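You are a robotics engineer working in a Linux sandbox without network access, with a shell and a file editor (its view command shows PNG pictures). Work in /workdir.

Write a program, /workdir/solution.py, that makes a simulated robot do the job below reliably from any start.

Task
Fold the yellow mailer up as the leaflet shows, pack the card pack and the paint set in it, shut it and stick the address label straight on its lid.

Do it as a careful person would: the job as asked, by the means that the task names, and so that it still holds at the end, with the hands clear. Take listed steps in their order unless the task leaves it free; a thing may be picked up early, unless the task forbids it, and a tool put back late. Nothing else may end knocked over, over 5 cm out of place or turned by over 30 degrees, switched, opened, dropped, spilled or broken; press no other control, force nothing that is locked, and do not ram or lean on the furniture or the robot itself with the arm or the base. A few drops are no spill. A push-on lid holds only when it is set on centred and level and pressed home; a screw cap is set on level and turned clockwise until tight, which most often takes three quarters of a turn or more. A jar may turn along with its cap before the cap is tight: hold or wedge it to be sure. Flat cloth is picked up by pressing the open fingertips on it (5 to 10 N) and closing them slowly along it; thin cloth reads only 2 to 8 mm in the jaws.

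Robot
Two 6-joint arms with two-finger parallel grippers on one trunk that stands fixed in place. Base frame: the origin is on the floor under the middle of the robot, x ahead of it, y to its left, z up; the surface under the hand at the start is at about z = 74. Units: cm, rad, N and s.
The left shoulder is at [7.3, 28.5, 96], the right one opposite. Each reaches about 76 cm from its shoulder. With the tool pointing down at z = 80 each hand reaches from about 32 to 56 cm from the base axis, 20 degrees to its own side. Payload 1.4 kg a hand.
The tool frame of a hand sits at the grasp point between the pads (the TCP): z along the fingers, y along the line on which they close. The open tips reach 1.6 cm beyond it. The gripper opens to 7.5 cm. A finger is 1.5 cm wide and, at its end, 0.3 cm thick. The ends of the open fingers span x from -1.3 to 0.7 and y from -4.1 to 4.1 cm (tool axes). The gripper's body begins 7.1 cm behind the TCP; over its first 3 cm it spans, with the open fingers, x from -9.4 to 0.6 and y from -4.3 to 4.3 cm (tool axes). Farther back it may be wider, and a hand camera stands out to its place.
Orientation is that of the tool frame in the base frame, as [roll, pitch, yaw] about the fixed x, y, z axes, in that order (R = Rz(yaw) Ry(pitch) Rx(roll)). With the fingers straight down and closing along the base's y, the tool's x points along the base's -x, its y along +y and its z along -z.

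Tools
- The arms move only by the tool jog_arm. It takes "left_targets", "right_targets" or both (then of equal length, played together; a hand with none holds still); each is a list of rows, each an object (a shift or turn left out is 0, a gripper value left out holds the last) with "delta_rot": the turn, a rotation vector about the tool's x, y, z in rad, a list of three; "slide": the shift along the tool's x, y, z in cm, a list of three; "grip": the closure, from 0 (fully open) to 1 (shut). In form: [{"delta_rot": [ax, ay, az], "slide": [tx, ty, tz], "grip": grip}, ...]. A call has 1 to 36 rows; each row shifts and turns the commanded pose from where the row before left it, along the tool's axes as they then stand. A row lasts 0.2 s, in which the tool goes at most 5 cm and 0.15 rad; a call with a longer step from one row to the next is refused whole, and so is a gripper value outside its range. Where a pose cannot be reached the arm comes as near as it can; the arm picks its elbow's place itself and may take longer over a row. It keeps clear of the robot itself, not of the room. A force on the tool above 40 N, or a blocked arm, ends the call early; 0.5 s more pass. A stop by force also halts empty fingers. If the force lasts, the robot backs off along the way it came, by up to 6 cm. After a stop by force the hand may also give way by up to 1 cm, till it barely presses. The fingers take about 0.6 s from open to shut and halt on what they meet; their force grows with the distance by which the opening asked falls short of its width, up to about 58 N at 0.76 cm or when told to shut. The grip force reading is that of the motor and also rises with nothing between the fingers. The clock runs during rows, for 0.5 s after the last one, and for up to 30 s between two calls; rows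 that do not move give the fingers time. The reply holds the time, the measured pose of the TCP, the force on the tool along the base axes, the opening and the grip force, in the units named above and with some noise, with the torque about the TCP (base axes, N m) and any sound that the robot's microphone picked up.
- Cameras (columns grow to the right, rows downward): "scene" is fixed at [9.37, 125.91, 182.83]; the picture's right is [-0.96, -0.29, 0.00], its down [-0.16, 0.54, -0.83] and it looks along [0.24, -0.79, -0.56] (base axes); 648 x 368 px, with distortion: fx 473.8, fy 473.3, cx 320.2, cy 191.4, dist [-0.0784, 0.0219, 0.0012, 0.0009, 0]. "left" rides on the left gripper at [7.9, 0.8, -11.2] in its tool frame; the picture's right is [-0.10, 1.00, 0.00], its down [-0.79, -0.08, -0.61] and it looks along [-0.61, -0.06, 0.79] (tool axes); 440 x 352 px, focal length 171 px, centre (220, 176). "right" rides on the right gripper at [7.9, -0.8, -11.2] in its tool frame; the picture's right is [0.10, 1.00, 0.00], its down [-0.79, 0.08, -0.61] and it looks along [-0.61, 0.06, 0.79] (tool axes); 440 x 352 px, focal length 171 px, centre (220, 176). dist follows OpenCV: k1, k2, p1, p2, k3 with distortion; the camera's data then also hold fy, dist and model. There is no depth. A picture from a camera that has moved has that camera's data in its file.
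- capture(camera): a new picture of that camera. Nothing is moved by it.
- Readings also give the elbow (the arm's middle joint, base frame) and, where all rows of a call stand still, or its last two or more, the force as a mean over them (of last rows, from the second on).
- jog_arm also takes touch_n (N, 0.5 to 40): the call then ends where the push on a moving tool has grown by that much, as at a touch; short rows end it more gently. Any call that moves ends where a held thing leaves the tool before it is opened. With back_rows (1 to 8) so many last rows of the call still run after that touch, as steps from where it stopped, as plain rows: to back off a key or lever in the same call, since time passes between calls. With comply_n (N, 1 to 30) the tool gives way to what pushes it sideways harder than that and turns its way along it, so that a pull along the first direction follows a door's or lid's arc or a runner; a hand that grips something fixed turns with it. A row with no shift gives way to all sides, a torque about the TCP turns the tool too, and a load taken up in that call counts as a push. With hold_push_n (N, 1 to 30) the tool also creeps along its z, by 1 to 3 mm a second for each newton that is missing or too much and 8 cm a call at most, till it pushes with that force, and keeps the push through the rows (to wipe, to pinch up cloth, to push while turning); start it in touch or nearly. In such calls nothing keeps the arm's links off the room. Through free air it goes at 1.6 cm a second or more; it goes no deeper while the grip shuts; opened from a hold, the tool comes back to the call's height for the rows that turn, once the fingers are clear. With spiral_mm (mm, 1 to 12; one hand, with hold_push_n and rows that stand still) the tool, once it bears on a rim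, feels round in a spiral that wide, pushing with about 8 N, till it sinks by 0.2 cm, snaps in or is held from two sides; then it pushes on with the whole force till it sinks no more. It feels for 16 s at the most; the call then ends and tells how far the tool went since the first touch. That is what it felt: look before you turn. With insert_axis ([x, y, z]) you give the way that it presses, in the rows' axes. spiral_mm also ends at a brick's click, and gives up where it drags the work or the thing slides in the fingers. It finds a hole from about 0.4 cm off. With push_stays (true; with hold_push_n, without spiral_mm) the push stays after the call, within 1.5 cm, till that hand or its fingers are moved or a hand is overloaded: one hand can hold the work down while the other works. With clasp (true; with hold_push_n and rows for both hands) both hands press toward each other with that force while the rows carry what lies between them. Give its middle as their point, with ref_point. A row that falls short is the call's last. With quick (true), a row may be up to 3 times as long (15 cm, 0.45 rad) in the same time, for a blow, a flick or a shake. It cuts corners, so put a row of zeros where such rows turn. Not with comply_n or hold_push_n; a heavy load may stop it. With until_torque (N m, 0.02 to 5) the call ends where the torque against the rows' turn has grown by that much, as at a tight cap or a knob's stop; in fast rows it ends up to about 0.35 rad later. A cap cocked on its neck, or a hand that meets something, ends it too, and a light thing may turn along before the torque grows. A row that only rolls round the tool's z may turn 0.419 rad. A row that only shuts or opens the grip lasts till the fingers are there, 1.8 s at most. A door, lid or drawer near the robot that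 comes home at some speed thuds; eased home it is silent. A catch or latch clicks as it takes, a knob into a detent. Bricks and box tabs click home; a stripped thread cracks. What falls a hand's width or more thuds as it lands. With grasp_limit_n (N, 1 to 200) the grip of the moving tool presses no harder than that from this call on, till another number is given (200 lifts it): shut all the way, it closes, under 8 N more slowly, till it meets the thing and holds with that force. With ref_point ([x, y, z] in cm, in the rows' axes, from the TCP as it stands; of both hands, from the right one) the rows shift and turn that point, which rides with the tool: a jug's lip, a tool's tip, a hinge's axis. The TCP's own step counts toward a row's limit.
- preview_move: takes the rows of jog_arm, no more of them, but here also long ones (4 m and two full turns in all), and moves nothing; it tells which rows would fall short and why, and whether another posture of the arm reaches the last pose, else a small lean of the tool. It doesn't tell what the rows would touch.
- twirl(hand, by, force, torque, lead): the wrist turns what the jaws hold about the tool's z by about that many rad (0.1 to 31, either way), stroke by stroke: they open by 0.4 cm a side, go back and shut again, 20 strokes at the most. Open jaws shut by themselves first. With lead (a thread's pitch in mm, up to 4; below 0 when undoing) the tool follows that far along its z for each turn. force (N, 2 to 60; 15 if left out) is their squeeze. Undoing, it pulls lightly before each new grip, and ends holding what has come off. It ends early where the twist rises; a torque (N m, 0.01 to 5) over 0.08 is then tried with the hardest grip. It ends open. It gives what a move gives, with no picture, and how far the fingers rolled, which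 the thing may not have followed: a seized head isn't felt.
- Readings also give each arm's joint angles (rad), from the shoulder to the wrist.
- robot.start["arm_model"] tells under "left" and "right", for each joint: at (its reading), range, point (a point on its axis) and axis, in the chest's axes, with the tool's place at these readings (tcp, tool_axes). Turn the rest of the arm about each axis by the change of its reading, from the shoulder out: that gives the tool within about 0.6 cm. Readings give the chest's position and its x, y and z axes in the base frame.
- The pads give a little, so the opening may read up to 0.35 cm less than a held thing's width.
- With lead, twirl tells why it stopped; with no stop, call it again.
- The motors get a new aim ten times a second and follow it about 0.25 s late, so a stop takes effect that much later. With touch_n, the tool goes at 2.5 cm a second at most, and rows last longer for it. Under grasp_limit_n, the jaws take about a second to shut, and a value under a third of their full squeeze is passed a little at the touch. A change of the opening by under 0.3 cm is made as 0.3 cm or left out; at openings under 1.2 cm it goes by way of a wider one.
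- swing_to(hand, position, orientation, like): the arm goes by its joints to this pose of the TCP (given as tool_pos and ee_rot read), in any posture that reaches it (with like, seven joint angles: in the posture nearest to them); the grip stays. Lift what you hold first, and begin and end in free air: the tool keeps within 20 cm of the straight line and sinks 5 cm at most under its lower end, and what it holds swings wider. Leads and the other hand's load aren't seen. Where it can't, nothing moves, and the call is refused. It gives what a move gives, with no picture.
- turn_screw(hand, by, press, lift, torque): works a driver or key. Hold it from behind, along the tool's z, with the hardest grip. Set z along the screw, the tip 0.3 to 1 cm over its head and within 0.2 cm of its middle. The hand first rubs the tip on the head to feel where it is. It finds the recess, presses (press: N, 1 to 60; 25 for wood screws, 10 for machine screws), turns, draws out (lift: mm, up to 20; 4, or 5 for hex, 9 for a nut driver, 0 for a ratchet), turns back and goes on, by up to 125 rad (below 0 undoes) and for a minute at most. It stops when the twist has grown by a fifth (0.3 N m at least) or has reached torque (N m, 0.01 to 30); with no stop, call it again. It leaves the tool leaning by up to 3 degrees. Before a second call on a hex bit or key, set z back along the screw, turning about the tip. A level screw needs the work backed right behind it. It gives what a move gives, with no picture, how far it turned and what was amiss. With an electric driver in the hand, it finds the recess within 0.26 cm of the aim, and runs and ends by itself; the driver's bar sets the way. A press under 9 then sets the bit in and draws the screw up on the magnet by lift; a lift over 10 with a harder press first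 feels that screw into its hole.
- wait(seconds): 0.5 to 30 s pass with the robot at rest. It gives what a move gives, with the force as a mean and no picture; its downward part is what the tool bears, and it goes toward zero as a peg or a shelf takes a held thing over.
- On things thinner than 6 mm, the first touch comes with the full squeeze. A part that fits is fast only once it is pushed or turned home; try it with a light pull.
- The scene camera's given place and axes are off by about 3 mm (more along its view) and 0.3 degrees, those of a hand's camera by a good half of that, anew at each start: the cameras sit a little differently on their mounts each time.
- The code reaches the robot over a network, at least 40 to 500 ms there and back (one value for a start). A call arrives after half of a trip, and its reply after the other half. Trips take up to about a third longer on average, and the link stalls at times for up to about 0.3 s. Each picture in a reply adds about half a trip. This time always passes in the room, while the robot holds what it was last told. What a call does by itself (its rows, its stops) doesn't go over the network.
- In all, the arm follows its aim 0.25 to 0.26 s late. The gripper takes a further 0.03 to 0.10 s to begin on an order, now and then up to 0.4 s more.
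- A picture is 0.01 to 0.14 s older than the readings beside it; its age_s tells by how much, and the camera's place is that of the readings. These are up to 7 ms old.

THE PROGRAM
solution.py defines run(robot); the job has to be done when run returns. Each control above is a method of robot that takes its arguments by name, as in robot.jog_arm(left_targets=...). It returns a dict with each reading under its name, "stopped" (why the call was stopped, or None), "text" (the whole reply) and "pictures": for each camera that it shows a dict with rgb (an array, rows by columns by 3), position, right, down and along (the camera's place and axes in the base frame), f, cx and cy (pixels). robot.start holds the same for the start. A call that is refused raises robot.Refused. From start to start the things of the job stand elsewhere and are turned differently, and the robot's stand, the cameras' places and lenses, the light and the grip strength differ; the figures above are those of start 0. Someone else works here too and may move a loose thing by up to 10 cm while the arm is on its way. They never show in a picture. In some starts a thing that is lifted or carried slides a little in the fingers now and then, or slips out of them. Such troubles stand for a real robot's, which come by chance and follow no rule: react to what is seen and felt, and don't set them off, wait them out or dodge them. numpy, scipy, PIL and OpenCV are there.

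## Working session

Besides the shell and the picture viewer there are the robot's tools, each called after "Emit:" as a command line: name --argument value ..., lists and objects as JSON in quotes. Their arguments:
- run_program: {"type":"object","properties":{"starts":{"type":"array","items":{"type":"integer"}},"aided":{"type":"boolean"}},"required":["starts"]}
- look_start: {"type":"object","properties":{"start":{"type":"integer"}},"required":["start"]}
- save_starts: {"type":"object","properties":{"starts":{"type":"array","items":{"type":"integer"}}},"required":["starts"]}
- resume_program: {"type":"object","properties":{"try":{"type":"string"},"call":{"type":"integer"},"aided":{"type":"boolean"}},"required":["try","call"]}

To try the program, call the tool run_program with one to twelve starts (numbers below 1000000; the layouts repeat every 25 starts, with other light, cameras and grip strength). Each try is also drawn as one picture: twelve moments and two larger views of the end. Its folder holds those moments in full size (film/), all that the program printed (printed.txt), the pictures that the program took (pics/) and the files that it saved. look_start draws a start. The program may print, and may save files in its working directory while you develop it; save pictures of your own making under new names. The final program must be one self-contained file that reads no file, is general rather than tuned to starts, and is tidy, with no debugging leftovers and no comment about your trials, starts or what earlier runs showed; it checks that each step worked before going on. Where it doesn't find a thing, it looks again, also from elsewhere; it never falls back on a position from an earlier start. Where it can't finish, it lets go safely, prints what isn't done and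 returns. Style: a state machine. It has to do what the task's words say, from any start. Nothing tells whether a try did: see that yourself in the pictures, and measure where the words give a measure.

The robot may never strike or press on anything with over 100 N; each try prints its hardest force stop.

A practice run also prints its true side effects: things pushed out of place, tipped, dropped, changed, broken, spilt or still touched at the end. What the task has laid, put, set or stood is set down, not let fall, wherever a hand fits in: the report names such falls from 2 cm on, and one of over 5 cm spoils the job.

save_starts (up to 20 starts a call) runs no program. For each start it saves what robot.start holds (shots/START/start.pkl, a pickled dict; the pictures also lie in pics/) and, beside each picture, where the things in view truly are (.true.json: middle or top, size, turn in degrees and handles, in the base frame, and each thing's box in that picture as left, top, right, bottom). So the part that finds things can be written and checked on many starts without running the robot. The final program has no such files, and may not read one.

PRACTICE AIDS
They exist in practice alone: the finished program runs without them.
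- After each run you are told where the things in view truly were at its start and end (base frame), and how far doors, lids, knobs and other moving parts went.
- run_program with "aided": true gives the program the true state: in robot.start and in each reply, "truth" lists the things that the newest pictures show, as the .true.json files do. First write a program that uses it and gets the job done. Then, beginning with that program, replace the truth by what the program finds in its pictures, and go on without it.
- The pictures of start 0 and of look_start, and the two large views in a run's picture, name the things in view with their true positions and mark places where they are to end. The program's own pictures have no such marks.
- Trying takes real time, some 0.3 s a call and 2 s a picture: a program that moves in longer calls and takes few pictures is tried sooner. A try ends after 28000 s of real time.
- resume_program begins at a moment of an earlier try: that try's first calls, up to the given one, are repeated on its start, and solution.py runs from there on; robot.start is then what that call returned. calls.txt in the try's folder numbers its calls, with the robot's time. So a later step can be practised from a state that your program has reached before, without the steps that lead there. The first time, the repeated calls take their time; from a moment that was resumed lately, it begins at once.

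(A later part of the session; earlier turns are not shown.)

```bash
cd /workdir; cat src/e_pack.py src/f_label.py
```

```text
# ---------------------------------------------------------------- packing and shutting

BERTHS = {'card pack': 3.0, 'paint set': -3.5}
SHOVE = 2.0    # how far the box slides away while its tuck flap is creased


class Packer(Folder):
    """Lays the goods in the box and shuts its lid."""

    def berth(self, name):
        return self.mailer.place @ pose(turn(Z, 90), (BERTHS[name], 0.9, CARD))

    def plan_pack(self, name):
        """A grip across an item. The hand has to slant to fit in front of the upright lid.

        Near the robot it picks with less slant and the item pivots as it lands; far off it leans outward."""
        ways, width = [], SIZES[name][1]

        def across(slant, lean):
            R = turn(X, lean) @ aim(vec(sind(slant), 0, -cosd(slant)), -X)
            return tip_at(R, (-0.2, 0, 0.25 + 0.7 * sind(slant) + 2.2 * abs(sind(lean))))

        for slant, lean, end in product((34, 29, 39, 20, 10, 2, -6), (0, 6, -6, 12, -12), (0, 180)):
            grip, hold = pose(turn(Z, end)) @ across(slant, lean), across(max(slant, 29), lean)
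            here, there = self.things[name] @ grip, self.berth(name) @ hold
            keys = [(shifted(back_off(here, 4), 2 * Z), OPEN), (here, OPEN), (shifted(there, 9 * Z), width), (there, width)]
            ways += [Way(hand, [key + (self.mailer,) for key in keys], (grip, hold), abs(slant - 34) / 20 + abs(lean) / 9)
                     for hand in self.hands.values()]
        return self.choose(ways, ['table', 'board', *GOODS], 'take the ' + name)

    def approach(self, name, way):
        """Bring a hand to a thing and find that thing again from there."""
        self.arrive(way)
        M, certain = self.notice(name, self.things[name])
        self.expect(certain and distance(M, self.things[name])[0] < 2, 'the %s is not where it was' % name)
        self.note(name, M)

    def take_up(self, name, hand, grip, balls):
        """Note that a hand carries a thing; `balls` cover it in its own frame."""
        self.carried[hand] = name, grip, self.things.pop(name) @ grip
        self.obstacles.pop(name, None)
        hand.cargo = np.c_[apply(inv(grip), balls), np.full(len(balls), 2)]

    def hand_over(self, hand, M=None):
        """Note that a hand carries nothing any more, and what it had lies below it."""
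        name, grip, _ = self.carried.pop(hand)
        hand.cargo, M = np.zeros((0, 4)), hand.pose @ inv(grip) if M is None else M
        self.things[name] = flat_pose(*M[:2, 3], yaw_of(M), self.levels(name, M[:3, 3])[0])

    def pick(self, name, way):
        hand, (grip, _), width = way.hand, way.settings, SIZES[name][1]
        self.approach(name, way)
        M = self.things[name] @ grip
        self.move(hand, shifted(M, 2.5 * Z))
        self.settle(hand)
        self.move(hand, M, speed=0.8)
        self.jaws(hand, 0, grasp_limit_n=30)
        self.clench(hand)
        self.expect(abs(hand.opening - width) < 0.6, 'the %s is not between the fingers' % name)
        self.take_up(name, hand, grip, list(product((-3, 0, 3), (-width / 4, width / 4), [0.9])))
        self.move(hand, shifted(M, 3.5 * Z))

    def set_down(self, hand, M, hold):
        self.move(hand, shifted(M, 2.5 * Z), speed=1.2)
        self.settle(hand, 0.2)
        self.move(hand, shifted(M, -0.2 * Z), pressing(M, 0, -4 * Z), speed=0.7)
        width = hand.opening
        self.hand_over(hand, M @ inv(hold))
        self.jaws(hand, width + 0.9)
        self.move(hand, Target(M, width + 0.9), back_off(M, 2.5), shifted(back_off(M, 7), 4 * Z))

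    def stow(self, name, hand, hold):
        """Set the item in the jaws down in its berth; `hold` is the tool's pose in the item's frame."""
        ahead = self.mailer.place[:3, 1]
        self.travel(hand, shifted(self.berth(name) @ hold, 9 * Z - 4 * ahead))
        self.look()
        M = self.berth(name) @ hold
        above = shifted(M, 8 * Z - 0.8 * ahead)
        (self.move if distance(above, hand.pose)[0] < 5 else self.travel)(hand, above)
        self.set_down(hand, M, hold)

    def plan_tuck(self):
        """Nothing holds the box, so the jaws must close nearly in line with the flap."""
        stories = [[{'lid': -6, 'tuck': angle}] for angle in (94, 86, 78)]
        return self.plan_pinch('tuck', self.hands.values(), (0, 2.5, -2.5), stories, slants=(0, 15, -15), bends=(10, 18))

    def crease_tuck(self, way):
        """Lead the tuck flap forward, then open the jaws and take it on with the upper fingertip."""
        hand = way.hand
        self.pinch('tuck', way)
        self.lead(hand, way.settings[-1], press=5)
        M, flap, begin = hand.target.pose, self.mailer.flap('tuck'), self.mailer.angles['tuck']
        spot, upper = apply(inv(flap) @ M, TIP * Z) - CARD / 2 * Z, -np.sign(M[:3, 1] @ flap[:3, 2])
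        hand.busy = None

        def at(angle, share, force):
            state = self.mailer.but({'tuck': angle})
            touch = apply(state.flap('tuck'), spot)
            R = turn(self.mailer.place[:3, 0], -25 * share) @ M[:3, :3]
            opening = 1 + 2.6 * share
            push = force * unit(apply(state.flap('lid'), (spot[0], 0, 0)) - touch)
            return pressing(tip_at(R, touch, upper * opening / 2), opening, push, upper * opening / 2)

        self.move(hand, *(at(begin + (125 - begin) * t, t, 7) for t in np.linspace(0, 1, 9)), loose=True)
        self.move(hand, at(95, 1, 4), at(65, 1, 0), at(50, 1, 0), back_off(at(50, 1, 0).pose, 5), loose=True)
        self.mailer = self.mailer.but({'lid': 2, 'tuck': 56, 'place': self.mailer.place @ pose(None, SHOVE * Y)})

    def corner(self, facing, lid, tuck, pitch, slack):
        """Jaws round the lid's edge: one fingertip on the tuck flap, the other `slack` cm off the lid."""
        mailer = self.mailer.but({'lid': lid, 'tuck': tuck})
        R = mailer.place[:3, :3] @ turn(X, pitch) @ aim(-Z, facing * X)
        touch, crease = apply(mailer.flap('tuck'), (0, 3.8, -CARD / 2)), mailer.flap('tuck')[:3, 3]
        across, normal = -facing * R[:, 1], -mailer.flap('lid')[:3, 2]
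        opening = max(across @ (crease - touch), normal @ (crease - touch) / (normal @ across)) + CARD / 2 + slack
        return tip_at(R, touch, facing * opening / 2), opening, mailer

    def over_lid(self, facing, lid, force):
        """Open jaws, the hinder fingertip pressing on the lid."""
        R = self.mailer.place[:3, :3] @ aim(-Z, facing * X)
        touch = apply(self.mailer.flap('lid', lid), (0, 7.4, -CARD / 2))
        return pressing(tip_at(R, touch, -facing * 3), 6, -force * Z, -facing * 3)

    def shut_path(self, stance, step):
        """How the lid is brought down until the tuck flap is behind the front wall, unless it is there."""
        (facing, pitch), lid, tuck = stance, self.mailer.angles['lid'], self.mailer.angles['tuck']
        if lid > 66:
            M = self.over_lid(facing, lid - 8, 0).pose
            return [(shifted(M, 4 * Z), 6, self.mailer), (M, 6, self.mailer)]
        stages = np.array([(lid, tuck - 15, pitch, 2.2), (lid + 2, max(tuck, 90), pitch, 1.8),
                           (max(lid + 2, 10), 122, pitch - 6, 1.2), (max(lid + 2, 26), 138, pitch - 10, 0.2),
                           (max(lid + 2, 50), 138, 32, 0), (72, 136, 50, 0)])
        keys = [self.corner(facing, *(a * (1 - t) + b * t)) for a, b in zip(stages, stages[1:]) for t in np.arange(0, 1, step)]
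        return [(back_off(keys[0][0], 3), keys[0][1], self.mailer)] + keys + [self.corner(facing, *stages[-1])]

    def plan_shut(self):
        ways = [Way(hand, self.shut_path(stance, 1), stance, stance[1] / 20)
                for hand in self.hands.values() for stance in product((1, -1), (15, 22, 29, 36))]
        return self.choose(ways, ['lid', 'tuck', 'front'], 'shut the lid')

    def shut(self, way):
        """Bring the lid down with the tuck flap held in, let the flap spring out in the box and press the lid home."""
        hand, press = way.hand, partial(self.over_lid, way.settings[0])
        self.arrive(way)
        self.follow(hand, self.shut_path(way.settings, 0.25))
        self.move(hand, press(76, 4), speed=0.5, spin=0.06, loose=True)
        self.move(hand, press(82, 5), press(90, 8), press(90, 15), speed=0.7)
        self.wait(1)
        self.move(hand, press(90, 0), shifted(press(90, 0).pose, 8 * Z))
        self.mailer = self.mailer.but({'lid': 90, 'tuck': 90})


# ---------------------------------------------------------------- the label

STRIP = SIZES['label'][1] / 3


def sloping(deg):
    return vec(0, cosd(deg), -sind(deg))


class Labeller(Packer):
    """Peels the label off its feeder and sticks it on the lid."""

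    label_way = None

    def label_spot(self):
        return self.mailer.place @ pose(None, (0, 0, LID_TOP))

    def on_label(self, stance, laid):
        """Tool pose in the frame of a label that is held by its near end and `laid` (0 to 1) from its far end on."""
        pitch, slant, facing = stance
        hang = pitch + 7
        bend = 1.5 * STRIP * Y - STRIP * (sloping(hang * (1 - laid) ** 2) + sloping(hang * (1 - laid ** 2)))
        R = aim(sloping(pitch), facing * X) @ turn(Y, slant)
        return tip_at(R, bend - (1.8 * cosd(pitch) + 0.5 * abs(sind(slant))) * sloping(pitch) + 0.3 * R[:, 0])

    def plan_peel(self):
        """A pinch on the label's free end, as flat as the arm can make it both at the feeder and at the box."""
        ways = []
        for hand, stance in product(self.hands.values(), product((38, 46, 54, 62), (0, 20, -20, 35, -35), (1, -1))):
            here, spot = self.things['label'] @ self.on_label(stance, 1), self.label_spot()
            keys = [(back_off(here, 5), 6.5), (here, 6.5), (shifted(here, 9 * Z), 0),
                    (shifted(spot @ self.on_label(stance, 0), 3 * Z), 0), (spot @ self.on_label(stance, 1), 2.5),
                    (spot @ shifted(self.on_label(stance, 1), (0, -4, 0.3)), 2.5)]
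            ways.append(Way(hand, [key + (self.mailer,) for key in keys], stance, stance[0] / 40 + abs(stance[1]) / 40))
        return self.choose(ways, ['feeder', 'lid', 'tuck', 'front'], 'take the label')

    def peel(self, way):
        """Lift the label's free end with the lower finger, pinch it and roll it up off the feeder."""
        hand, stance = way.hand, way.settings
        self.approach('label', way)
        label = self.things['label']
        M = label @ self.on_label(stance, 1)
        self.move(hand, back_off(M, 2))
        self.settle(hand)
        under = 2 * (3.6 + apply(inv(label) @ M, TIP * Z)[1]) / sind(stance[0])
        self.move(hand, M, Target(shifted(M, -0.6 * Z), under), shifted(M, 0.4 * Z), Target(M, 0.8), speed=0.5, loose=True)
        self.jaws(hand, 0, grasp_limit_n=30)
        self.clench(hand)
        self.move(hand, *(label @ self.on_label(stance, t) for t in (0.8, 0.6, 0.3, 0)), speed=0.6)
        self.move(hand, shifted(hand.target.pose, 4 * Z))
        self.take_up('label', hand, self.on_label(stance, 0), [(-2, 3.4, 1), (2, 3.4, 1)])
        self.label_way = way

    def lay(self):
        """Touch the label's far end on the lid and roll the rest down.

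        The lower finger sticks to the glue, so the other hand pins the label while that finger is drawn out."""
        hand, stance = self.label_way.hand, self.label_way.settings
        helper = self.other(hand)
        self.park(helper)
        self.travel(hand, shifted(self.label_spot() @ self.on_label(stance, 0), 3 * Z))
        self.look()
        path = [self.label_spot() @ self.on_label(stance, t) for t in np.linspace(0, 1, 5)]
        self.move(hand, shifted(path[0], Z))
        self.settle(hand)
        self.move(hand, *path, speed=0.4)
        self.hand_over(hand, self.label_spot())
        with suppress(Trouble):
            (above, *_), (M, *_) = self.plan_pin(helper).keys
            self.travel(helper, above, 0)
            self.move(helper, shifted(M, 0.7 * Z), speed=1.5)
            self.hold(helper, M)
        M, back = shifted(path[-1], 0.3 * Z), -4 * self.mailer.place[:3, 1]
        self.move(hand, Target(M, 2.2), speed=0.5, loose=True)
        self.move(hand, shifted(M, back), shifted(M, back + 4 * Z), speed=0.6, loose=True)
        self.lift_off(helper)

    def plan_pin(self, hand):
        """Shut fingers on the label's far half, clear of the hand at its near end."""
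        ways = []
        for x, y, inward, ahead, roll in product((0, 2), (3, 1), (0.2, 0.5, 0.8), (-0.3, 0, 0.3), range(-90, 91, 30)):
            R = aim(vec(inward * hand.side, ahead, -1), turn(Z, roll) @ -Y)
            M = self.label_spot() @ tip_at(R, (-x * hand.side, y, 0.1))
            keys = [(shifted(M, 5 * Z), 0, self.mailer), (M, 0, self.mailer)]
            ways.append(Way(hand, keys, R, np.hypot(ahead, inward - 0.3) + 0.1 * (x - y + 3)))
        return self.choose(ways, ['lid', 'tuck', 'front', 'back'], 'pin the label', self.other(hand).balls())

    def plan_rub(self):
        ways = []
        for hand, ahead, inward, facing in product(self.hands.values(), (0, 0.2), (0, 0.2, 0.4), (1, -1)):
            R = aim(vec(0, ahead, -1), -Y) if facing > 0 else aim(vec(inward * hand.side, ahead, -1), hand.side * X)
            keys = [(self.label_spot() @ tip_at(R, (0, y, z)), 4.4, self.mailer) for y, z in ((3, 4), (3, 0), (-3, 0))]
            ways.append(Way(hand, keys, R, ahead + inward + (facing < 0)))
        return self.choose(ways, ['lid', 'tuck', 'front', 'back'], 'press the label on')

    def rub(self, way):
        """Press the label on all over with the fingertips."""
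        hand = way.hand
        self.arrive(way)
        for opening, y in product((0.8, 4.4), (3.4, 1.1, -1.1, -3.4)):
            M = self.label_spot() @ tip_at(way.settings, (0, y, 0))
            self.move(hand, Target(shifted(M, 1.2 * Z), opening), M, *[pressing(M, opening, -10 * Z)] * 3, M,
                      shifted(M, 1.2 * Z), speed=1.2)
        self.move(hand, shifted(M, 7 * Z))
```

```bash
cd /workdir; cat src/c_watch.py src/c_spot.py
```

```text
# ---------------------------------------------------------------- keeping the map

Shot = namedtuple('Shot', 'hand q picture')
Fit = namedtuple('Fit', 'mailer doubts edges outline')
GOODS = ('card pack', 'paint set')
BOARD, FEEDER, LID_TOP = vec(13, 21, 1.1), vec(12, 14.4, 7.5), 6.3
FINGERTIP = 1.5    # the hand's model leaves this much out, so low things are mapped that much higher
WORK_AREA = (GRID[..., 0] > 18) & (GRID[..., 0] < 68)


class Looker(Arms):
    """Calibrates the arms and keeps track of the mailer, the goods and the label."""

    def __init__(self, robot):
        super().__init__(robot)
        self.things = {}          # poses of the goods and the label while they lie about
        self.aboard = {}          # their poses in the mailer's frame once they are in it or on it
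        self.carried = {}         # for a hand: what it carries, the tool's pose in that thing's frame, and where from
        self.bent = set()         # flaps that have been worked on
        self.locked = set()       # flaps that the tabs hold
        self.astray = set()       # things that are no longer where the map has them
        self.seen, self.doubts = self.mailer, np.zeros(len(NAMES))
        self.views, self.table_edge = [], 0

    def shoot(self, hand):
        """A picture from a hand's camera, less the colour cast that shows on the grey gripper; burnt-out white stays white."""
        picture = dict(self.robot.capture(camera=hand.name)['pictures'][hand.name])
        grey = picture['rgb'][275:350, 175:265].mean((0, 1)) + 1
        hand.casts.append(grey / grey[1])
        unburnt = ramp(picture['rgb'].min(-1, keepdims=True).astype(float), 250, 200)
        picture['rgb'] = np.clip(picture['rgb'] / np.median(hand.casts, 0) ** unburnt + 0.5, 0, 255).astype(np.uint8)
        return Shot(hand, inverse(hand.side, camera_of(picture) @ inv(hand.mount))[0], picture)

    @staticmethod
    def view(shot):
        hand = shot.hand
        load, doubt = (hand.load, (0.012, 0.35)) if hand.target.push.any() else (0, (0.004, 0.1))
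        return View(shot.picture, camera_pose(hand.side, shot.q, hand.errors, hand.mount, load), doubt)

    def scene_view(self):
        picture = self.robot.capture(camera='scene')['pictures']['scene']
        return View(picture, camera_of(picture), (0.01, 1.0))

    def viewpoints(self, hand, points, height, xs, ys):
        """Free tool poses over a stretch of the table, and the share of some points that the camera sees from each."""
        draw = self.random.uniform
        poses = np.array([tip_at(aim(vec(draw(-0.1, 1), draw(-0.9, 0.4) * hand.side, -1), turn(Z, draw(-100, 100)) @ -X),
                                 (draw(*xs), draw(*sorted(ys)), TABLE + height + draw(0, 4))) for _ in range(500)])
        poses = poses[hand.room(poses) > 2]
        self.expect(len(poses), 'nowhere to look from')
        partner = self.other(hand).balls()
        poses = poses[self.clearance(hand, poses, 0, self.mailer.frames, partner=partner) > 3.5]
        self.expect(len(poses), 'nowhere to look from')
        right, down, ahead = np.moveaxis(apply(np.linalg.inv(poses @ hand.mount), points), -1, 0)
        shown = (np.abs(right) < 1.15 * ahead) & (np.abs(down) < 0.9 * ahead) & ((down < 0) | (np.abs(right) > 0.7 * ahead))
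        for row, eye in zip(shown, (poses @ hand.mount)[:, :3, 3]):
            rays = np.linspace(points, eye, 10)[1:].reshape(-1, 3)
            row &= in_sight(self.mailer, eye, points) & np.all((cdist(rays, partner) > RADII + 0.5).all(1).reshape(9, -1), 0)
        return poses, shown.mean(1)

    # -- calibrating on the flat mailer

    def tour(self, hand, count, height, shots):
        """Add pictures of the mailer from postures unlike those of the pictures so far."""
        corners = apply(self.mailer.frames, CORNERS[:, :4]).reshape(-1, 3)
        poses, shares = self.viewpoints(hand, corners, height, (30, 52), (-6 * hand.side, 20 * hand.side))
        poses, weights = poses[shares >= min(0.5, np.median(shares))], vec(1.5, 1.5, 1.5, 1, 1, 0.7)
        for _ in range(count):
            used = [shot.q * weights for shot in shots if shot.hand is hand]
            self.travel(hand, poses[cdist(inverse(hand.side, poses)[0] * weights, used).min(1).argmax()], 0)
            shots.append(self.shoot(hand))
        self.park(hand)

    def fit_arms(self, shots, passes):
        """Calibrate both arms. Gives the share of the pictures that agree with the result."""
        for rough in passes:
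            sightings = [sighting(shot.hand.side, shot.q, shot.hand.mount, self.view(shot), self.mailer, rough) for shot in shots]
            sightings = [s for s in sightings if s]
            self.expect(len(sightings) > 0.6 * len(shots), 'the mailer does not lie where it did')
            place, errors, misfits = fit_errors(sightings, self.mailer.place, {side: hand.errors for side, hand in self.hands.items()})
            self.mailer = self.seen = Mailer(place)
            for side, hand in self.hands.items():
                hand.errors = errors[side]
                hand.target = hand.target._replace(pose=true_pose(side, hand.wanted_q, hand.errors))
        self.views = [self.view(shot) for shot in shots]
        return np.sum(misfits < 3) / len(shots)

    # -- the mailer

    def spreads(self):
        """How far each flap may be from where it is expected; one that is locked or was never bent stays so."""
        def spread(name, doubt):
            if name in self.locked:
                return 1
            if kind(name) in ('base', 'rim'):
                return 0.1
            if {'lid': 'tuck' if self.locked else 'back'}.get(name, name) not in self.bent:
                return 1
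            return max(8 if abs(self.mailer.angles[name] - self.seen.angles[name]) > 3 else 5, min(doubt, 20))

        return np.array([spread(*pair) for pair in zip(NAMES, self.doubts)])

    def glance(self, hand):
        """A view from a hand that takes no notice of the goods or the label."""
        view = self.view(self.shoot(hand))
        poses = [*self.things.items(), *((name, self.mailer.place @ M) for name, M in self.aboard.items()),
                 *((name, hand.pose @ inv(grip)) for hand, (name, grip, _) in self.carried.items())]
        shapes = [apply(M, solid(SIZES[name] + vec(0.8, 0.8, 0.3))) for name, M in poses
                  if name != 'label' or M[2, 3] < TABLE + LID_TOP + 0.5]
        view.ignore(np.reshape(shapes, (-1, 8, 3)))
        return view

    def interpret(self, guess, former, spreads):
        """Update the mailer from the last pictures, seeking round about if it does not fit them."""
        def follow(start):
            mailer, doubts = track(self.views, start, former, spreads)
            return Fit(mailer, doubts, agreement(self.views, mailer), overlap(self.views, mailer))

        fit = follow(guess)
        if fit.edges < 0.15 and fit.outline < 0.85:
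            spots = guess.place[:2, 3] + list(product((-7, 0, 7), repeat=2))
            other = follow(search(self.views, guess, spots, yaw_of(guess.place) + vec(-30, -15, 0, 15, 30)))
            if other.outline > fit.outline + (-0.03 if other.edges > max(fit.edges + 0.1, 0.1) else 0.1):
                fit = other
        self.expect(fit.outline > 0.5, 'the mailer does not look as it should')
        self.mailer, self.seen, self.doubts = fit.mailer, fit.mailer, fit.doubts

    def look(self, thorough=False):
        """Update the map from both hands' cameras; if `thorough`, look again while a flap's angle is in doubt."""
        beliefs = self.mailer, self.seen, self.spreads()
        self.views = [self.glance(hand) for hand in self.hands.values()]
        self.interpret(*beliefs)
        for name, M in self.things.items():
            share = presence(self.views, name, self.mailer, M)
            if share is not None and share < 0.12:
                self.astray.add(name)
        for _ in range(2 * thorough):
            if self.doubts.max() < 9:
                return
            name = NAMES[self.doubts.argmax()]
            index = NAMES.index(name)
            points = np.vstack([apply(self.mailer.but({name: state.angles[name]}).frames[index], MARK[OWNER == index][::5])
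                                for state in (self.mailer, *beliefs[:2])])
            self.views.append(self.peek(points, [hand for hand in self.hands.values() if not hand.busy], 9))
            self.interpret(*beliefs)

    def peek(self, points, hands, height):
        """Go with one of some hands to where its camera sees most of some points."""
        (x, y, _), options = points.mean(0), []
        for hand in hands:
            with suppress(Trouble):
                poses, shares = self.viewpoints(hand, points, height, (min(x, 48) - 9, x + 12), (y - 16, y + 16))
                far = np.linalg.norm((poses @ hand.mount)[:, :3, 3] - points.mean(0), axis=1)
                merits = shares - np.abs(far - 20) / 60 - 0.3 * poses[:, 2, 2] - np.linalg.norm(poses[:, :3, 3] - hand.pose[:3, 3], axis=1) / 200
                options.append((merits.max(), hand, poses[merits.argmax()]))
        self.expect(options, 'nowhere to look from')
        _, hand, M = max(options, key=lambda option: option[0])
        self.travel(hand, M, 0)
        return self.glance(hand)

    # -- the goods and the label

    def levels(self, name, point):
        """Heights of what a thing might lie on at a point, the likeliest first."""
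        if np.all(np.abs(apply(inv(self.mailer.place), point)[:2]) < (9.3, 5.9)):
            return [TABLE + (LID_TOP if name == 'label' else CARD)]
        if name == 'label':
            return [TABLE + FEEDER[2]]
        on_board = 'board' in self.obstacles and outside(self.obstacles['board'], vec(*point[:2], TABLE + 0.5)) < 0
        return [TABLE + BOARD[2]] + [TABLE] * (not on_board)

    def notice(self, name, expected=None):
        """A thing's pose in the last pictures, and whether that is certain. Half a view confirms an expected pose."""
        z = self.levels(name, vec(0, 0, 0) if expected is None else expected[:3, 3])[0]
        share, M = spot(self.views, name, self.mailer, z, WORK_AREA, expected)
        if share < 0.25:
            return None, False
        levels = self.levels(name, M[:3, 3])
        near = np.linalg.norm(GRID[..., :2] - M[:2, 3], axis=-1) < 8
        found = [(share, M) if level == z else spot(self.views, name, self.mailer, level, near, M) for level in levels]
        share, M = found[np.argmax([share - 0.06 * rank for rank, (share, _) in enumerate(found)])]
        if M is None:
            return None, False
        if abs(wrap(yaw_of(M) - (-90 if expected is None else yaw_of(expected)))) > 90:
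            M = M @ pose(turn(Z, 180))
        return M, share > 0.62 or share > 0.4 and expected is not None and np.all(np.less(distance(M, expected), (1.5, 0.15)))

    def seek(self, name, expected=None):
        """Find a thing and put it on the map, looking from other viewpoints if need be."""
        hint = expected
        for attempt in range(10):
            M, certain = self.notice(name, expected)
            if certain:
                return self.note(name, M)
            hint = M if hint is None else hint
            guess = (hint, M, hint, None, M)[attempt % 5]
            if guess is None:
                guess = flat_pose(*self.random.uniform((28, -45), (52, 45)), 0)
            hand = self.hands[1 if guess[1, 3] > 0 else -1]
            self.park(self.other(hand))
            points = apply(guess, solid(vec(14, 14, 0))[::2])
            self.views = self.views[-1:] + [self.peek(np.r_[points, apply(guess, solid(SIZES[name])[1::2])], [hand], 13)]
        raise Trouble('the %s is not to be seen' % name)

    def confirm(self, name):
        """See that a thing lies where the map has it, and find it if it does not."""
        share = presence(self.views, name, self.mailer, self.things[name])
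        if share is None or share < 0.55:
            self.seek(name, self.things[name])

    def note(self, name, M):
        """Put a thing on the map, with the feeder or the board that it lies on."""
        self.things[name] = M
        self.astray.discard(name)
        if name != 'label':
            self.obstacles[name] = block(M, SIZES[name])
        elif M[2, 3] > TABLE + FEEDER[2] - 0.1:
            self.obstacles['feeder'] = block(M @ pose(None, (0, 2.6, -FEEDER[2])), FEEDER + (0.8, 0.8, 0.3))
        if all(item in self.things for item in GOODS):
            first, second = (self.things[item][:3, 3] for item in GOODS)
            x, y, z = second - first
            if abs(np.hypot(x, y) - 10) < 1.5 and abs(z) < 0.5 or 'board' not in self.obstacles:
                middle = flat_pose(*(first + second)[:2] / 2, np.degrees(np.arctan2(-x, y)), TABLE - 3)
                self.obstacles['board'] = block(middle, BOARD + (3 + FINGERTIP) * Z)

    def survey(self):
        """Map the table's free stretch, the feeder, the goods and the board that they lie on."""
        views = self.views
        for name in SIZES:
            self.views = views
            self.seek(name, self.things.get(name))
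        self.table_edge, far = free_table(views)
        self.obstacles['leaflet'] = block(flat_pose(far + 11, 0, 0), (22, 200, 30))
        self.obstacles.pop('unseen', None)


# ---------------------------------------------------------------- finding the goods and the label

SIZES = {'card pack': vec(9, 5.6, 1.8), 'paint set': vec(8.8, 5, 1.8), 'label': vec(7, 9, 0)}
GRID = np.stack(np.meshgrid(np.arange(14.0, 90), np.arange(-62.0, 63), 0, indexing='ij'), -1)[:, :, 0]


def solid(size):
    """Corners of a box that stands on the origin."""
    return np.array(list(product((-0.5, 0.5), (-0.5, 0.5), (0, 1)))) * size


def likeness(view, name, mailer):
    """How much each pixel has the colour of a thing: white, teal, or more orange than the mailer."""
    hue, saturation, value = cv2.split(cv2.cvtColor(view.rgb / 255, cv2.COLOR_RGB2HSV))
    if name == 'label':
        return ramp(saturation, 0.24, 0.14) * ramp(value * (1 - saturation) / float(np.quantile(value, 0.98)), 0.52, 0.64)
    if name == 'paint set':
        return ramp(saturation, 0.3, 0.42) * ramp(np.abs(hue - 190), 19, 13) * ramp(value, 0.08, 0.14)
    on_mailer = cv2.dilate(view.cover(apply(mailer.frames, CORNERS)), np.ones((7, 7))) > 0
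    yellow = np.quantile(np.r_[hue[on_mailer & (view.card > 0.5)], 44], 0.35)
    top = np.where(on_mailer, yellow - 3, 50).astype(np.float32)
    return ramp(saturation, 0.42, 0.52) * ramp(hue, 12, 20) * ramp(top - hue, 0, 3) * ramp(value, 0.1, 0.2)


def without_holes(layer):
    outlines = cv2.findContours((layer > 0.5).astype(np.uint8), cv2.RETR_EXTERNAL, cv2.CHAIN_APPROX_SIMPLE)[0]
    filled = cv2.drawContours(np.zeros(layer.shape, np.uint8), outlines, -1, 1, cv2.FILLED)
    return np.maximum(layer, cv2.erode(cv2.morphologyEx(filled, cv2.MORPH_CLOSE, np.ones((5, 5))), np.ones((3, 3))))


def from_above(view, layer, z):
    """A layer of a picture, laid out on a level grid of centimetres."""
    return view.at(layer, view.project(GRID + z * Z))


def outline_step(view, layer, corners, offsets):
    """How much higher a layer is just inside a convex shape's outline than outside, and the outline's length."""
    hull = cv2.convexHull(view.project(corners).astype(np.float32))[:, 0]
    along = np.roll(hull, -1, 0) - hull
    lengths = np.linalg.norm(along, axis=1) + 1e-6
    points = hull + np.multiply.outer(np.arange(0.5, 12) / 12, along)
    across = np.multiply.outer(offsets, along[:, ::-1] * (1, -1) / lengths[:, None])[:, None]
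    pixels = np.stack([points - across, points + across])
    inside, beyond = view.at(layer, pixels)
    shown = np.all((pixels > 0) & (pixels < np.subtract(layer.shape[::-1], 1)), (0, -1))
    return np.mean((inside - beyond) * shown, (0, 1)) @ lengths, lengths.sum()


def spot(views, name, mailer, z, area, hint=None):
    """A thing that lies at a height within an area of the grid: how much of its outline shows, and its pose."""
    size, layers = SIZES[name], [without_holes(likeness(view, name, mailer)) for view in views]

    def overlap(x):
        return sum(view.total(layer, [apply(flat_pose(*x, z), solid(size))]) for view, layer in zip(views, layers))

    def steps(x, offsets):
        corners = apply(flat_pose(*x, z), solid(size))
        return np.array([outline_step(view, layer, corners, offsets) for view, layer in zip(views, layers)]).T

    def sharpness(x):
        return steps(x, (0.7, 1.5, 3, 5))[0].sum()

    top = sum(from_above(view, layer, z + size[2]) for view, layer in zip(views, layers))
    peaks = (cv2.GaussianBlur(top, (0, 0), 2) - cv2.GaussianBlur(top, (0, 0), 5)) * area
    peaks *= peaks == cv2.dilate(peaks, np.ones((7, 7)))
    found, starts = [(0, None)], [] if hint is None else [(*hint[:2, 3], yaw_of(hint))]
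    for xy in GRID.reshape(-1, 3)[np.argsort(-peaks, None)[:min(3, np.sum(peaks > 0.1))], :2]:
        starts.append(max((climb(overlap, (*xy, yaw), (1, 1, 10), 2)[0] for yaw in (0, 60, 120)), key=sharpness))
    for start in starts:
        x = climb(sharpness, start, (0.5, 0.5, 4), 4)[0]
        step, length = steps(x, (1, 2.5))
        found.append((np.max(step / (length + 20)), flat_pose(*x, z)))
    return max(found, key=lambda pair: pair[0])


def in_sight(mailer, eye, points):
    met, behind = sight_lines(mailer.frames, eye, points)
    return ~np.any(met & (behind > 0.4), 0)


def presence(views, name, mailer, M):
    """The share of a thing's top that has its colour where it is expected; None if that place is out of sight."""
    points = apply(M, np.array(list(product(*[np.linspace(-0.4, 0.4, 6)] * 2, [1]))) * SIZES[name])
    found = shown = 0
    for view in views:
        pixels, sight = view.project(points), view.camera[:3, 3] - M[:3, 3]
        weights = in_sight(mailer, view.camera[:3, 3], points) * view.at(view.unblocked, pixels)
        weights *= ramp(unit(sight)[2], 0.3, 0.5) * ramp(np.linalg.norm(sight), 50, 30)
        if weights.any():
            found, shown = found + weights @ view.at(without_holes(likeness(view, name, mailer)), pixels), shown + weights.sum()
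    return found / shown if shown > 0.3 * len(points) else None


def free_table(views):
    """Where the table's mat begins in front of the robot, and how far back its middle is bare."""
    mat = np.max([from_above(view, view.rgb[..., 1] / (view.rgb[..., 0] + 2) * view.clear, TABLE) for view in views], 0) > 1.09
    bare = mat | (np.max([from_above(view, view.card, TABLE) for view in views], 0) > 0.5)
    xs, ys = GRID[:, 0, 0], np.abs(GRID[0, :, 1])
    blocked = (bare[:, ys < 13].mean(1) < 0.8) & (xs > 58) | (xs == xs[-1])
    return xs[np.argmax(mat[:, ys < 32].mean(1) > 0.25)], xs[np.argmax(blocked)] - 1
```

```bash
cd /workdir; cat dev/mk; cat dev/dall; cat dev/ed.py; sed -n 1,60p src/a_geo.py
```

```text
#!/bin/bash
# mk [extra files]: aided build; mk final: the plain program
cd /workdir
if [ "$1" = final ]; then cat src/[a-g]_*.py > solution.py; else cat src/[a-g]_*.py dev/h.py dev/hj.py "$@" > solution.py; fi
python3 -c "import ast;ast.parse(open('solution.py').read())"
#!/bin/bash
cd /workdir/dev
A=${1:-"0 2 4 6 8 10 12 14 16 18 20 22 24"}; B=${2:-"1 3 5 7 9 11 13 15 17 19 21 23"}
(timeout 570 python3 dry.py $A > d1.txt 2>&1 &  timeout 570 python3 dry.py $B > d2.txt 2>&1; wait)
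cat d1.txt d2.txt | uniq | awk '/^start/{printf "%s ", $2; next} /^Could/{printf "[%s] ", substr($0,11,50); next} {print}' | sed -E "s/ fr Ri Li Rbe Lbe/*/g; s/\.0//g; s/drags//; s/undone None//; s/'//g" | cut -c1-200 | head -30
def sub(f,*pairs):
    f='/workdir/'+f; s=open(f).read()
    for a,b in pairs:
        assert s.count(a)==1,(f,a,s.count(a)); s=s.replace(a,b)
    open(f,'w').write(s)
def cut(f,a,b,new=''):
    f='/workdir/'+f; s=open(f).read(); i=s.index(a); j=s.index(b,i) if b else len(s); open(f,'w').write(s[:i]+new+s[j:])
from collections import Counter, namedtuple
from contextlib import suppress
from copy import deepcopy
from functools import cached_property, partial
from itertools import product

import cv2
import numpy as np
from scipy.ndimage import grey_erosion, map_coordinates
from scipy.optimize import least_squares
from scipy.spatial.distance import cdist
from scipy.spatial.transform import Rotation

# ---------------------------------------------------------------- geometry

X, Y, Z = np.eye(3)
TABLE = 74.0


def vec(*values):
    return np.array(values, float)


def unit(v):
    return np.asarray(v, float) / np.linalg.norm(v)


def sind(deg):
    return np.sin(np.radians(deg))


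def cosd(deg):
    return np.cos(np.radians(deg))


def wrap(deg, period=360):
    return (deg + period / 2) % period - period / 2


def turn(axis, deg):
    """Rotation matrix about an axis."""
    x, y, z = unit(axis)
    K = np.array([[0, -z, y], [z, 0, -x], [-y, x, 0]])
    return np.eye(3) + sind(deg) * K + (1 - cosd(deg)) * K @ K


def rot(axis, angle):
    """Rotation matrices about a coordinate axis (0, 1 or 2), for any array of angles."""
    i, j = (axis + 1) % 3, (axis + 2) % 3
    R = np.zeros(np.shape(angle) + (3, 3))
    R[..., axis, axis] = 1
    R[..., i, i] = R[..., j, j] = np.cos(angle)
    R[..., j, i] = np.sin(angle)
    R[..., i, j] = -R[..., j, i]
    return R


def pose(R=None, p=(0, 0, 0)):
    M = np.zeros(np.shape(p)[:-1] + (4, 4))
    M[..., :3, :3] = np.eye(3) if R is None else R
```

```bash
cd /workdir; sed -n 60,331p src/a_geo.py
```

```text
    M[..., :3, :3] = np.eye(3) if R is None else R
    M[..., :3, 3], M[..., 3, 3] = p, 1
    return M


def flat_pose(x, y, yaw, z=TABLE):
    return pose(rot(2, np.radians(yaw)), np.stack([x, y, z + 0 * x], -1))


def yaw_of(M):
    return np.degrees(np.arctan2(M[1, 0], M[0, 0]))


def twist(x):
    """Pose from a rotation vector and a shift."""
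    return pose(Rotation.from_rotvec(x[:3]).as_matrix(), x[3:6])


def inv(M):
    return pose(M[:3, :3].T, -M[:3, :3].T @ M[:3, 3])


def apply(M, points):
    """Move points by a pose, or sets of points by a stack of poses."""
    shift = M[:3, 3] if M.ndim == 2 else M[..., None, :3, 3]
    return np.asarray(points, float) @ M[..., :3, :3].swapaxes(-1, -2) + shift


def shifted(M, by):
    return pose(None, by) @ M


def back_off(M, by):
    return M @ pose(None, (0, 0, -by))


def rotvec(R):
    return Rotation.from_matrix(R).as_rotvec()


def camera_of(picture):
    return pose(np.column_stack([picture['right'], picture['down'], picture['along']]), picture['position'])


def distance(A, B):
    """Shift (cm) and turn (rad) between two poses."""
    cosine = (np.sum(A[:3, :3] * B[:3, :3]) - 1) / 2
    return np.linalg.norm(A[:3, 3] - B[:3, 3]), np.arccos(np.clip(cosine, -1, 1))


def blend(A, B, t):
    step = rotvec(A[:3, :3].T @ B[:3, :3])
    return pose(A[:3, :3] @ Rotation.from_rotvec(step * t).as_matrix(),
                A[:3, 3] * (1 - t) + B[:3, 3] * t)


def aim(z, x):
    """Tool orientation with the fingers along z and the camera side toward x."""
    z = unit(z)
    x = unit(x - z * np.dot(x, z))
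    return np.column_stack([x, np.cross(z, x), z])


def tip_at(R, point, side=0.0):
    """Tool pose with a fingertip, `side` cm off the middle, at a point."""
    return pose(R, np.asarray(point, float) - R @ vec(0, side, TIP))


# ---------------------------------------------------------------- arm model

TIP = 1.6
OPEN = 7.5
LIMITS = np.array([[-2.58, 3.02], [-1.536, 2.06], [0.035, 3.054],
                   [-1.536, 1.536], [0.035, 3.107], [-2.06, 2.06]])
STIFFNESS = vec(80, 80, 80, 10, 10, 10)
FRICTION = np.radians([0.15, 0.5, 0.35, 0.3, 0.28, 0.33])
FLANGE = np.array([[0, 0, 1], [0, 1, 0], [-1, 0, 0.0]])
HAND = vec(16.63, 0, -4.4)
UPPER, FORE, WRIST = 26.4, vec(24.5, 0, 6), 7.4


def chain(side, q):
    """Tool poses, joint places and joint axes; side is +1 (left) or -1."""
    q = np.moveaxis(q, -1, 0)
    R = rot(2, -side * q[0])
    root = vec(6, 30 * side, 96) + 0 * R[..., 0]
    shoulder, across, vertical = root + 2 * R[..., 0], R[..., 1], R[..., 2]
    R = R @ rot(1, q[1])
    elbow = shoulder + UPPER * R[..., 2]
    R = R @ rot(1, q[2] - np.pi / 2)
    pitch = elbow + R @ FORE
    R = R @ rot(1, q[3])
    wrist, up = pitch + WRIST * R[..., 0], R[..., 2]
    R = R @ rot(2, side * (q[4] - np.pi / 2)) @ rot(0, -side * q[5])
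    places = np.stack([root, shoulder, elbow, pitch, wrist, wrist], -2)
    axes = np.stack([-side * vertical, across, across, across, side * up, -side * R[..., 0]], -2)
    return pose(R @ FLANGE, wrist + R @ HAND), places, axes


def inverse(side, M):
    """Joint angles for tool poses, and by how much the arm is short of full stretch."""
    R = M[..., :3, :3] @ FLANGE.T
    x, y, z = np.moveaxis(M[..., :3, 3] - R @ HAND - vec(6, 30 * side, 96), -1, 0)
    bearing = np.arctan2(y, x)
    L = rot(2, -bearing) @ R
    yaw, pitch = np.arcsin(np.clip(L[..., 1, 0], -1, 1)), np.arctan2(-L[..., 2, 0], L[..., 0, 0])
    N = rot(2, -yaw) @ rot(1, -pitch) @ L
    out, up = np.hypot(x, y) - 2 - WRIST * np.cos(pitch), z + WRIST * np.sin(pitch)
    fore, reach = np.hypot(FORE[0], FORE[2]), np.hypot(out, up)
    bend = np.arccos(np.clip((reach ** 2 - UPPER ** 2 - fore ** 2) / (2 * UPPER * fore), -1, 1))
    q1 = np.arctan2(out, up) - np.arctan2(fore * np.sin(bend), UPPER + fore * np.cos(bend))
    q2 = bend + np.arctan2(FORE[2], FORE[0])
    q = np.stack([-side * bearing, q1, q2, pitch - q1 - q2 + np.pi / 2,
                  side * yaw + np.pi / 2, -side * np.arctan2(N[..., 2, 1], N[..., 1, 1])], -1)
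    return q, UPPER + fore - reach


def torques(side, q, force, point, moment=(0, 0, 0)):
    """Joint torques (N m) that exert a force at a point, and a moment."""
    _, places, axes = chain(side, q)
    return np.sum(axes * (np.cross((point - places) / 100, force) + moment), axis=1)


def weight_torques(side, q):
    M, P, axes = chain(side, q)
    centres = np.array([(P[1] + P[2]) / 2, (P[2] + P[3]) / 2, P[3], P[4], apply(M, (-4, 0, -9))])
    weights = vec(1.3, 1.0, 0.45, 0.4, 0.9) * 0.098
    carried = np.array([[1, 1, 1, 1, 1], [1, 1, 1, 1, 1], [0, 1, 1, 1, 1],
                        [0, 0, 0, 1, 1], [0, 0, 0, 0, 1], [0, 0, 0, 0, 1]]) * weights
    lever = carried @ centres - carried.sum(1)[:, None] * P
    return axes[:, 1] * lever[:, 0] - axes[:, 0] * lever[:, 1]


def true_pose(side, q, errors, load=0.0):
    """Where the tool is. The errors: joint offsets, camera mount, stand, sag (six of each)."""
    middle = pose(None, (37, 0, TABLE))
    M = chain(side, q + errors[:6] + errors[18:24] * (weight_torques(side, q) - load))[0]
    return middle @ twist(errors[12:18]) @ inv(middle) @ M


# Balls (x, y, z, radius) that cover one finger and the rest of a hand.
FINGER = np.array([[0, .2, .3, .45], [-1, .2, 0, .4], [0, .4, -1.5, .6], [-2, .4, -1.6, .5],
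                   [0, .6, -3.2, .7], [-3, .6, -3.2, .7], [-1.5, .7, -3.5, .7],
                   [-.3, .9, -5.2, 1], [-3, .9, -5.3, 1], [-5.6, .9, -5.3, 1],
                   [-.5, 1.1, -7, 1.1], [-4.4, 1.1, -7, 1.1], [-8.3, 1.1, -7, 1.1]])
BODY = np.array([[x, y, -8.8, 1.8] for x in (-1.1, -4.4, -7.7) for y in (-2.6, 0, 2.6)]
                + [[-4.4, 0, -12.5, 3.5], [7.9, 1, -11.5, 2], [7.9, -1, -11.5, 2],
                   [4.8, 0, -12, 1.3], [2, 0, -12, 1.3]])


HAND_BALLS = np.vstack([FINGER, FINGER * (1, -1, 1, 1), BODY])
JAW_TRAVEL = np.repeat([Y / 2, -Y / 2, 0 * Y], (len(FINGER), len(FINGER), len(BODY)), axis=0)
RADII = np.r_[HAND_BALLS[:, 3], 5.6, 3.8, 3.8, 4.5, 4.3, 4.8, 4.0, 4.5, 3.0]
FINGERS = 2 * len(FINGER)


def arm_balls(side, M, opening):
    """Centres of the balls that cover a hand, its wrist and its forearm; last come the elbow and the shoulder."""
    _, places, axes = chain(side, inverse(side, M)[0])
    shoulder, elbow, pitch, wrist = np.moveaxis(places[..., 1:5, :], -2, 0)
    up, back = side * axes[..., 4, :], (elbow - pitch) / np.linalg.norm(FORE)
    links = [wrist + 3 * up, wrist - 2.5 * up, pitch - 3 * side * axes[..., 3, :], pitch,
             (pitch + wrist) / 2 + 4 * up, pitch + 6 * back, pitch + 12 * back, elbow, shoulder]
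    hand = apply(M, HAND_BALLS[:, :3] + np.multiply.outer(opening, JAW_TRAVEL))
    return np.concatenate([hand, np.stack(links, -2)], -2)


def own_gap(balls):
    """How far a hand is from its own upper arm."""
    upper, hand = balls[..., -2:-1, :] - balls[..., -1:, :], balls[..., :len(HAND_BALLS), :] - balls[..., -1:, :]
    along = np.clip(np.sum(hand * upper, -1, keepdims=True) / UPPER ** 2, 0, 1)
    return np.min(np.linalg.norm(hand - along * upper, axis=-1) - HAND_BALLS[:, 3], -1) - 4.6


# ---------------------------------------------------------------- the mailer
# Its frame: origin on the table under the middle of the base, X to the right,
# Y toward the lid. Flaps that come in pairs are keyed (name, +1 or -1 along X).

CARD = 0.3


def mirrored(half):
    return half + [(-x, y) for x, y in half[::-1]]


def mailer_panels():
    """name: (parent, middle of the crease, direction away from it, outline)."""
    panels = {
        'base': (None, (0, 0), (0, 1), mirrored([(9.32, -5.91), (9.32, 5.91)])),
        'front': ('base', (0, -5.91), (0, -1), mirrored([(8.99, -11.95), (8.99, -5.91)])),
        'back': ('base', (0, 5.91), (0, 1), mirrored([(8.99, 5.91), (8.99, 11.97)])),
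        'lid': ('back', (0, 11.97), (0, 1), mirrored([(8.22, 11.97), (8.22, 23.46)])),
        'tuck': ('lid', (0, 23.46), (0, 1), mirrored(
            [(7.75, 23.46), (7.75, 27), (7.5, 27.9), (6.7, 28.65), (5.6, 28.95)]))}
    ear = [(8.99, 6.15), (14.5, 6.15), (14.5, 10.15), (12.3, 11.65), (8.99, 11.85)]
    pairs = {
        'front ear': ('front', (8.99, -9), [(x, -y) for x, y in ear[::-1]]),
        'back ear': ('back', (8.99, 9), ear),
        'wing': ('lid', (8.22, 18.5), [(8.22, 12.05), (9.5, 12.6), (11, 13.7), (12.4, 15.5), (13.4, 17.1),
                                       (13.45, 19), (13.3, 21.1), (8.22, 22.9)]),
        'outer': ('base', (9.32, 0), [(9.32, -5.95), (15.44, -5.95), (15.44, 5.95), (9.32, 5.95)]),
        'rim': ('outer', (15.44, 0), [(15.44, -5.65), (16.11, -5.65), (16.11, 5.65), (15.44, 5.65)]),
        'inner': ('rim', (16.11, 0), [(16.11, -5.65), (22, -5.35), (22, 5.35), (16.11, 5.65)])}
    for s in (1, -1):
        for name, (parent, (x, y), outline) in pairs.items():
            panels[name, s] = ((parent, s) if parent in pairs else parent, (s * x, y), (s, 0),
                               [(s * a, b) for a, b in outline[::s]])
    return {name: (parent, vec(*crease, CARD / 2), vec(*away, 0), np.array(outline, float))
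            for name, (parent, crease, away, outline) in panels.items()}


PANELS = mailer_panels()
NAMES = list(PANELS)
CREASES = np.array([pose(np.column_stack([np.cross(away, Z), away, Z]), crease) for _, crease, away, _ in PANELS.values()])
UNCREASE = np.linalg.inv(CREASES)


def edge_lines(outline):
    """Outward normal and offset of each edge of a convex outline, padded to ten."""
    along = np.roll(outline, -1, 0) - outline
    normals = along[:, ::-1] * (1, -1) / np.linalg.norm(along, axis=1)[:, None]
    return np.resize(np.c_[normals, -np.sum(outline * normals, 1)], (10, 3))


EDGE_LINES = np.array([edge_lines(panel[3]) for panel in PANELS.values()])


def beside_panels(local, which=slice(None)):
    """How far points, given in each panel's own frame, lie outside its outline."""
    return (EDGE_LINES[which, :, :2] @ local[..., :2].swapaxes(-1, -2) + EDGE_LINES[which, :, 2:]).max(-2)


def in_frames(frames, points):
    """Points in the frame of each panel."""
    return (points[..., None, :, :] - frames[..., None, :3, 3]) @ frames[..., :3, :3]


def panel_gaps(frames, centres, which=slice(None)):
    """Distance of each panel (rows) from each point (columns)."""
    local = in_frames(frames, centres)
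    return np.hypot(np.maximum(beside_panels(local, which), 0), local[..., 2] - CARD / 2) - CARD / 2


def kind(name):
    return name if isinstance(name, str) else name[0]


class Mailer:
    """Where the mailer lies and how far each flap is folded (degrees)."""

    def __init__(self, place, angles=()):
        self.place = place
        self.angles = {**dict.fromkeys(PANELS, 0.0), **dict(angles)}

    def but(self, changes):
        """The mailer with other angles for some flaps, or in another 'place'."""
        angles = {**self.angles, **changes}
        return Mailer(angles.pop('place', self.place), angles)

    @cached_property
    def frames(self):
        """For each panel, the pose that takes its flat outline to where it is."""
        bends = CREASES @ pose(rot(0, np.radians([self.angles[name] for name in NAMES])), 0 * CREASES[:, 0, :3]) @ UNCREASE
        frames = {None: self.place}
        for name, bend in zip(NAMES, bends):
            frames[name] = frames[PANELS[name][0]] @ bend
        return np.array([frames[name] for name in NAMES])

    def flap(self, name, angle=None):
        """Frame of a flap: origin on its crease, y away from it, z out of its inner face."""
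        frame = self.frames[NAMES.index(name)] @ CREASES[NAMES.index(name)]
        return frame if angle is None else frame @ pose(turn(X, angle - self.angles[name]))
```

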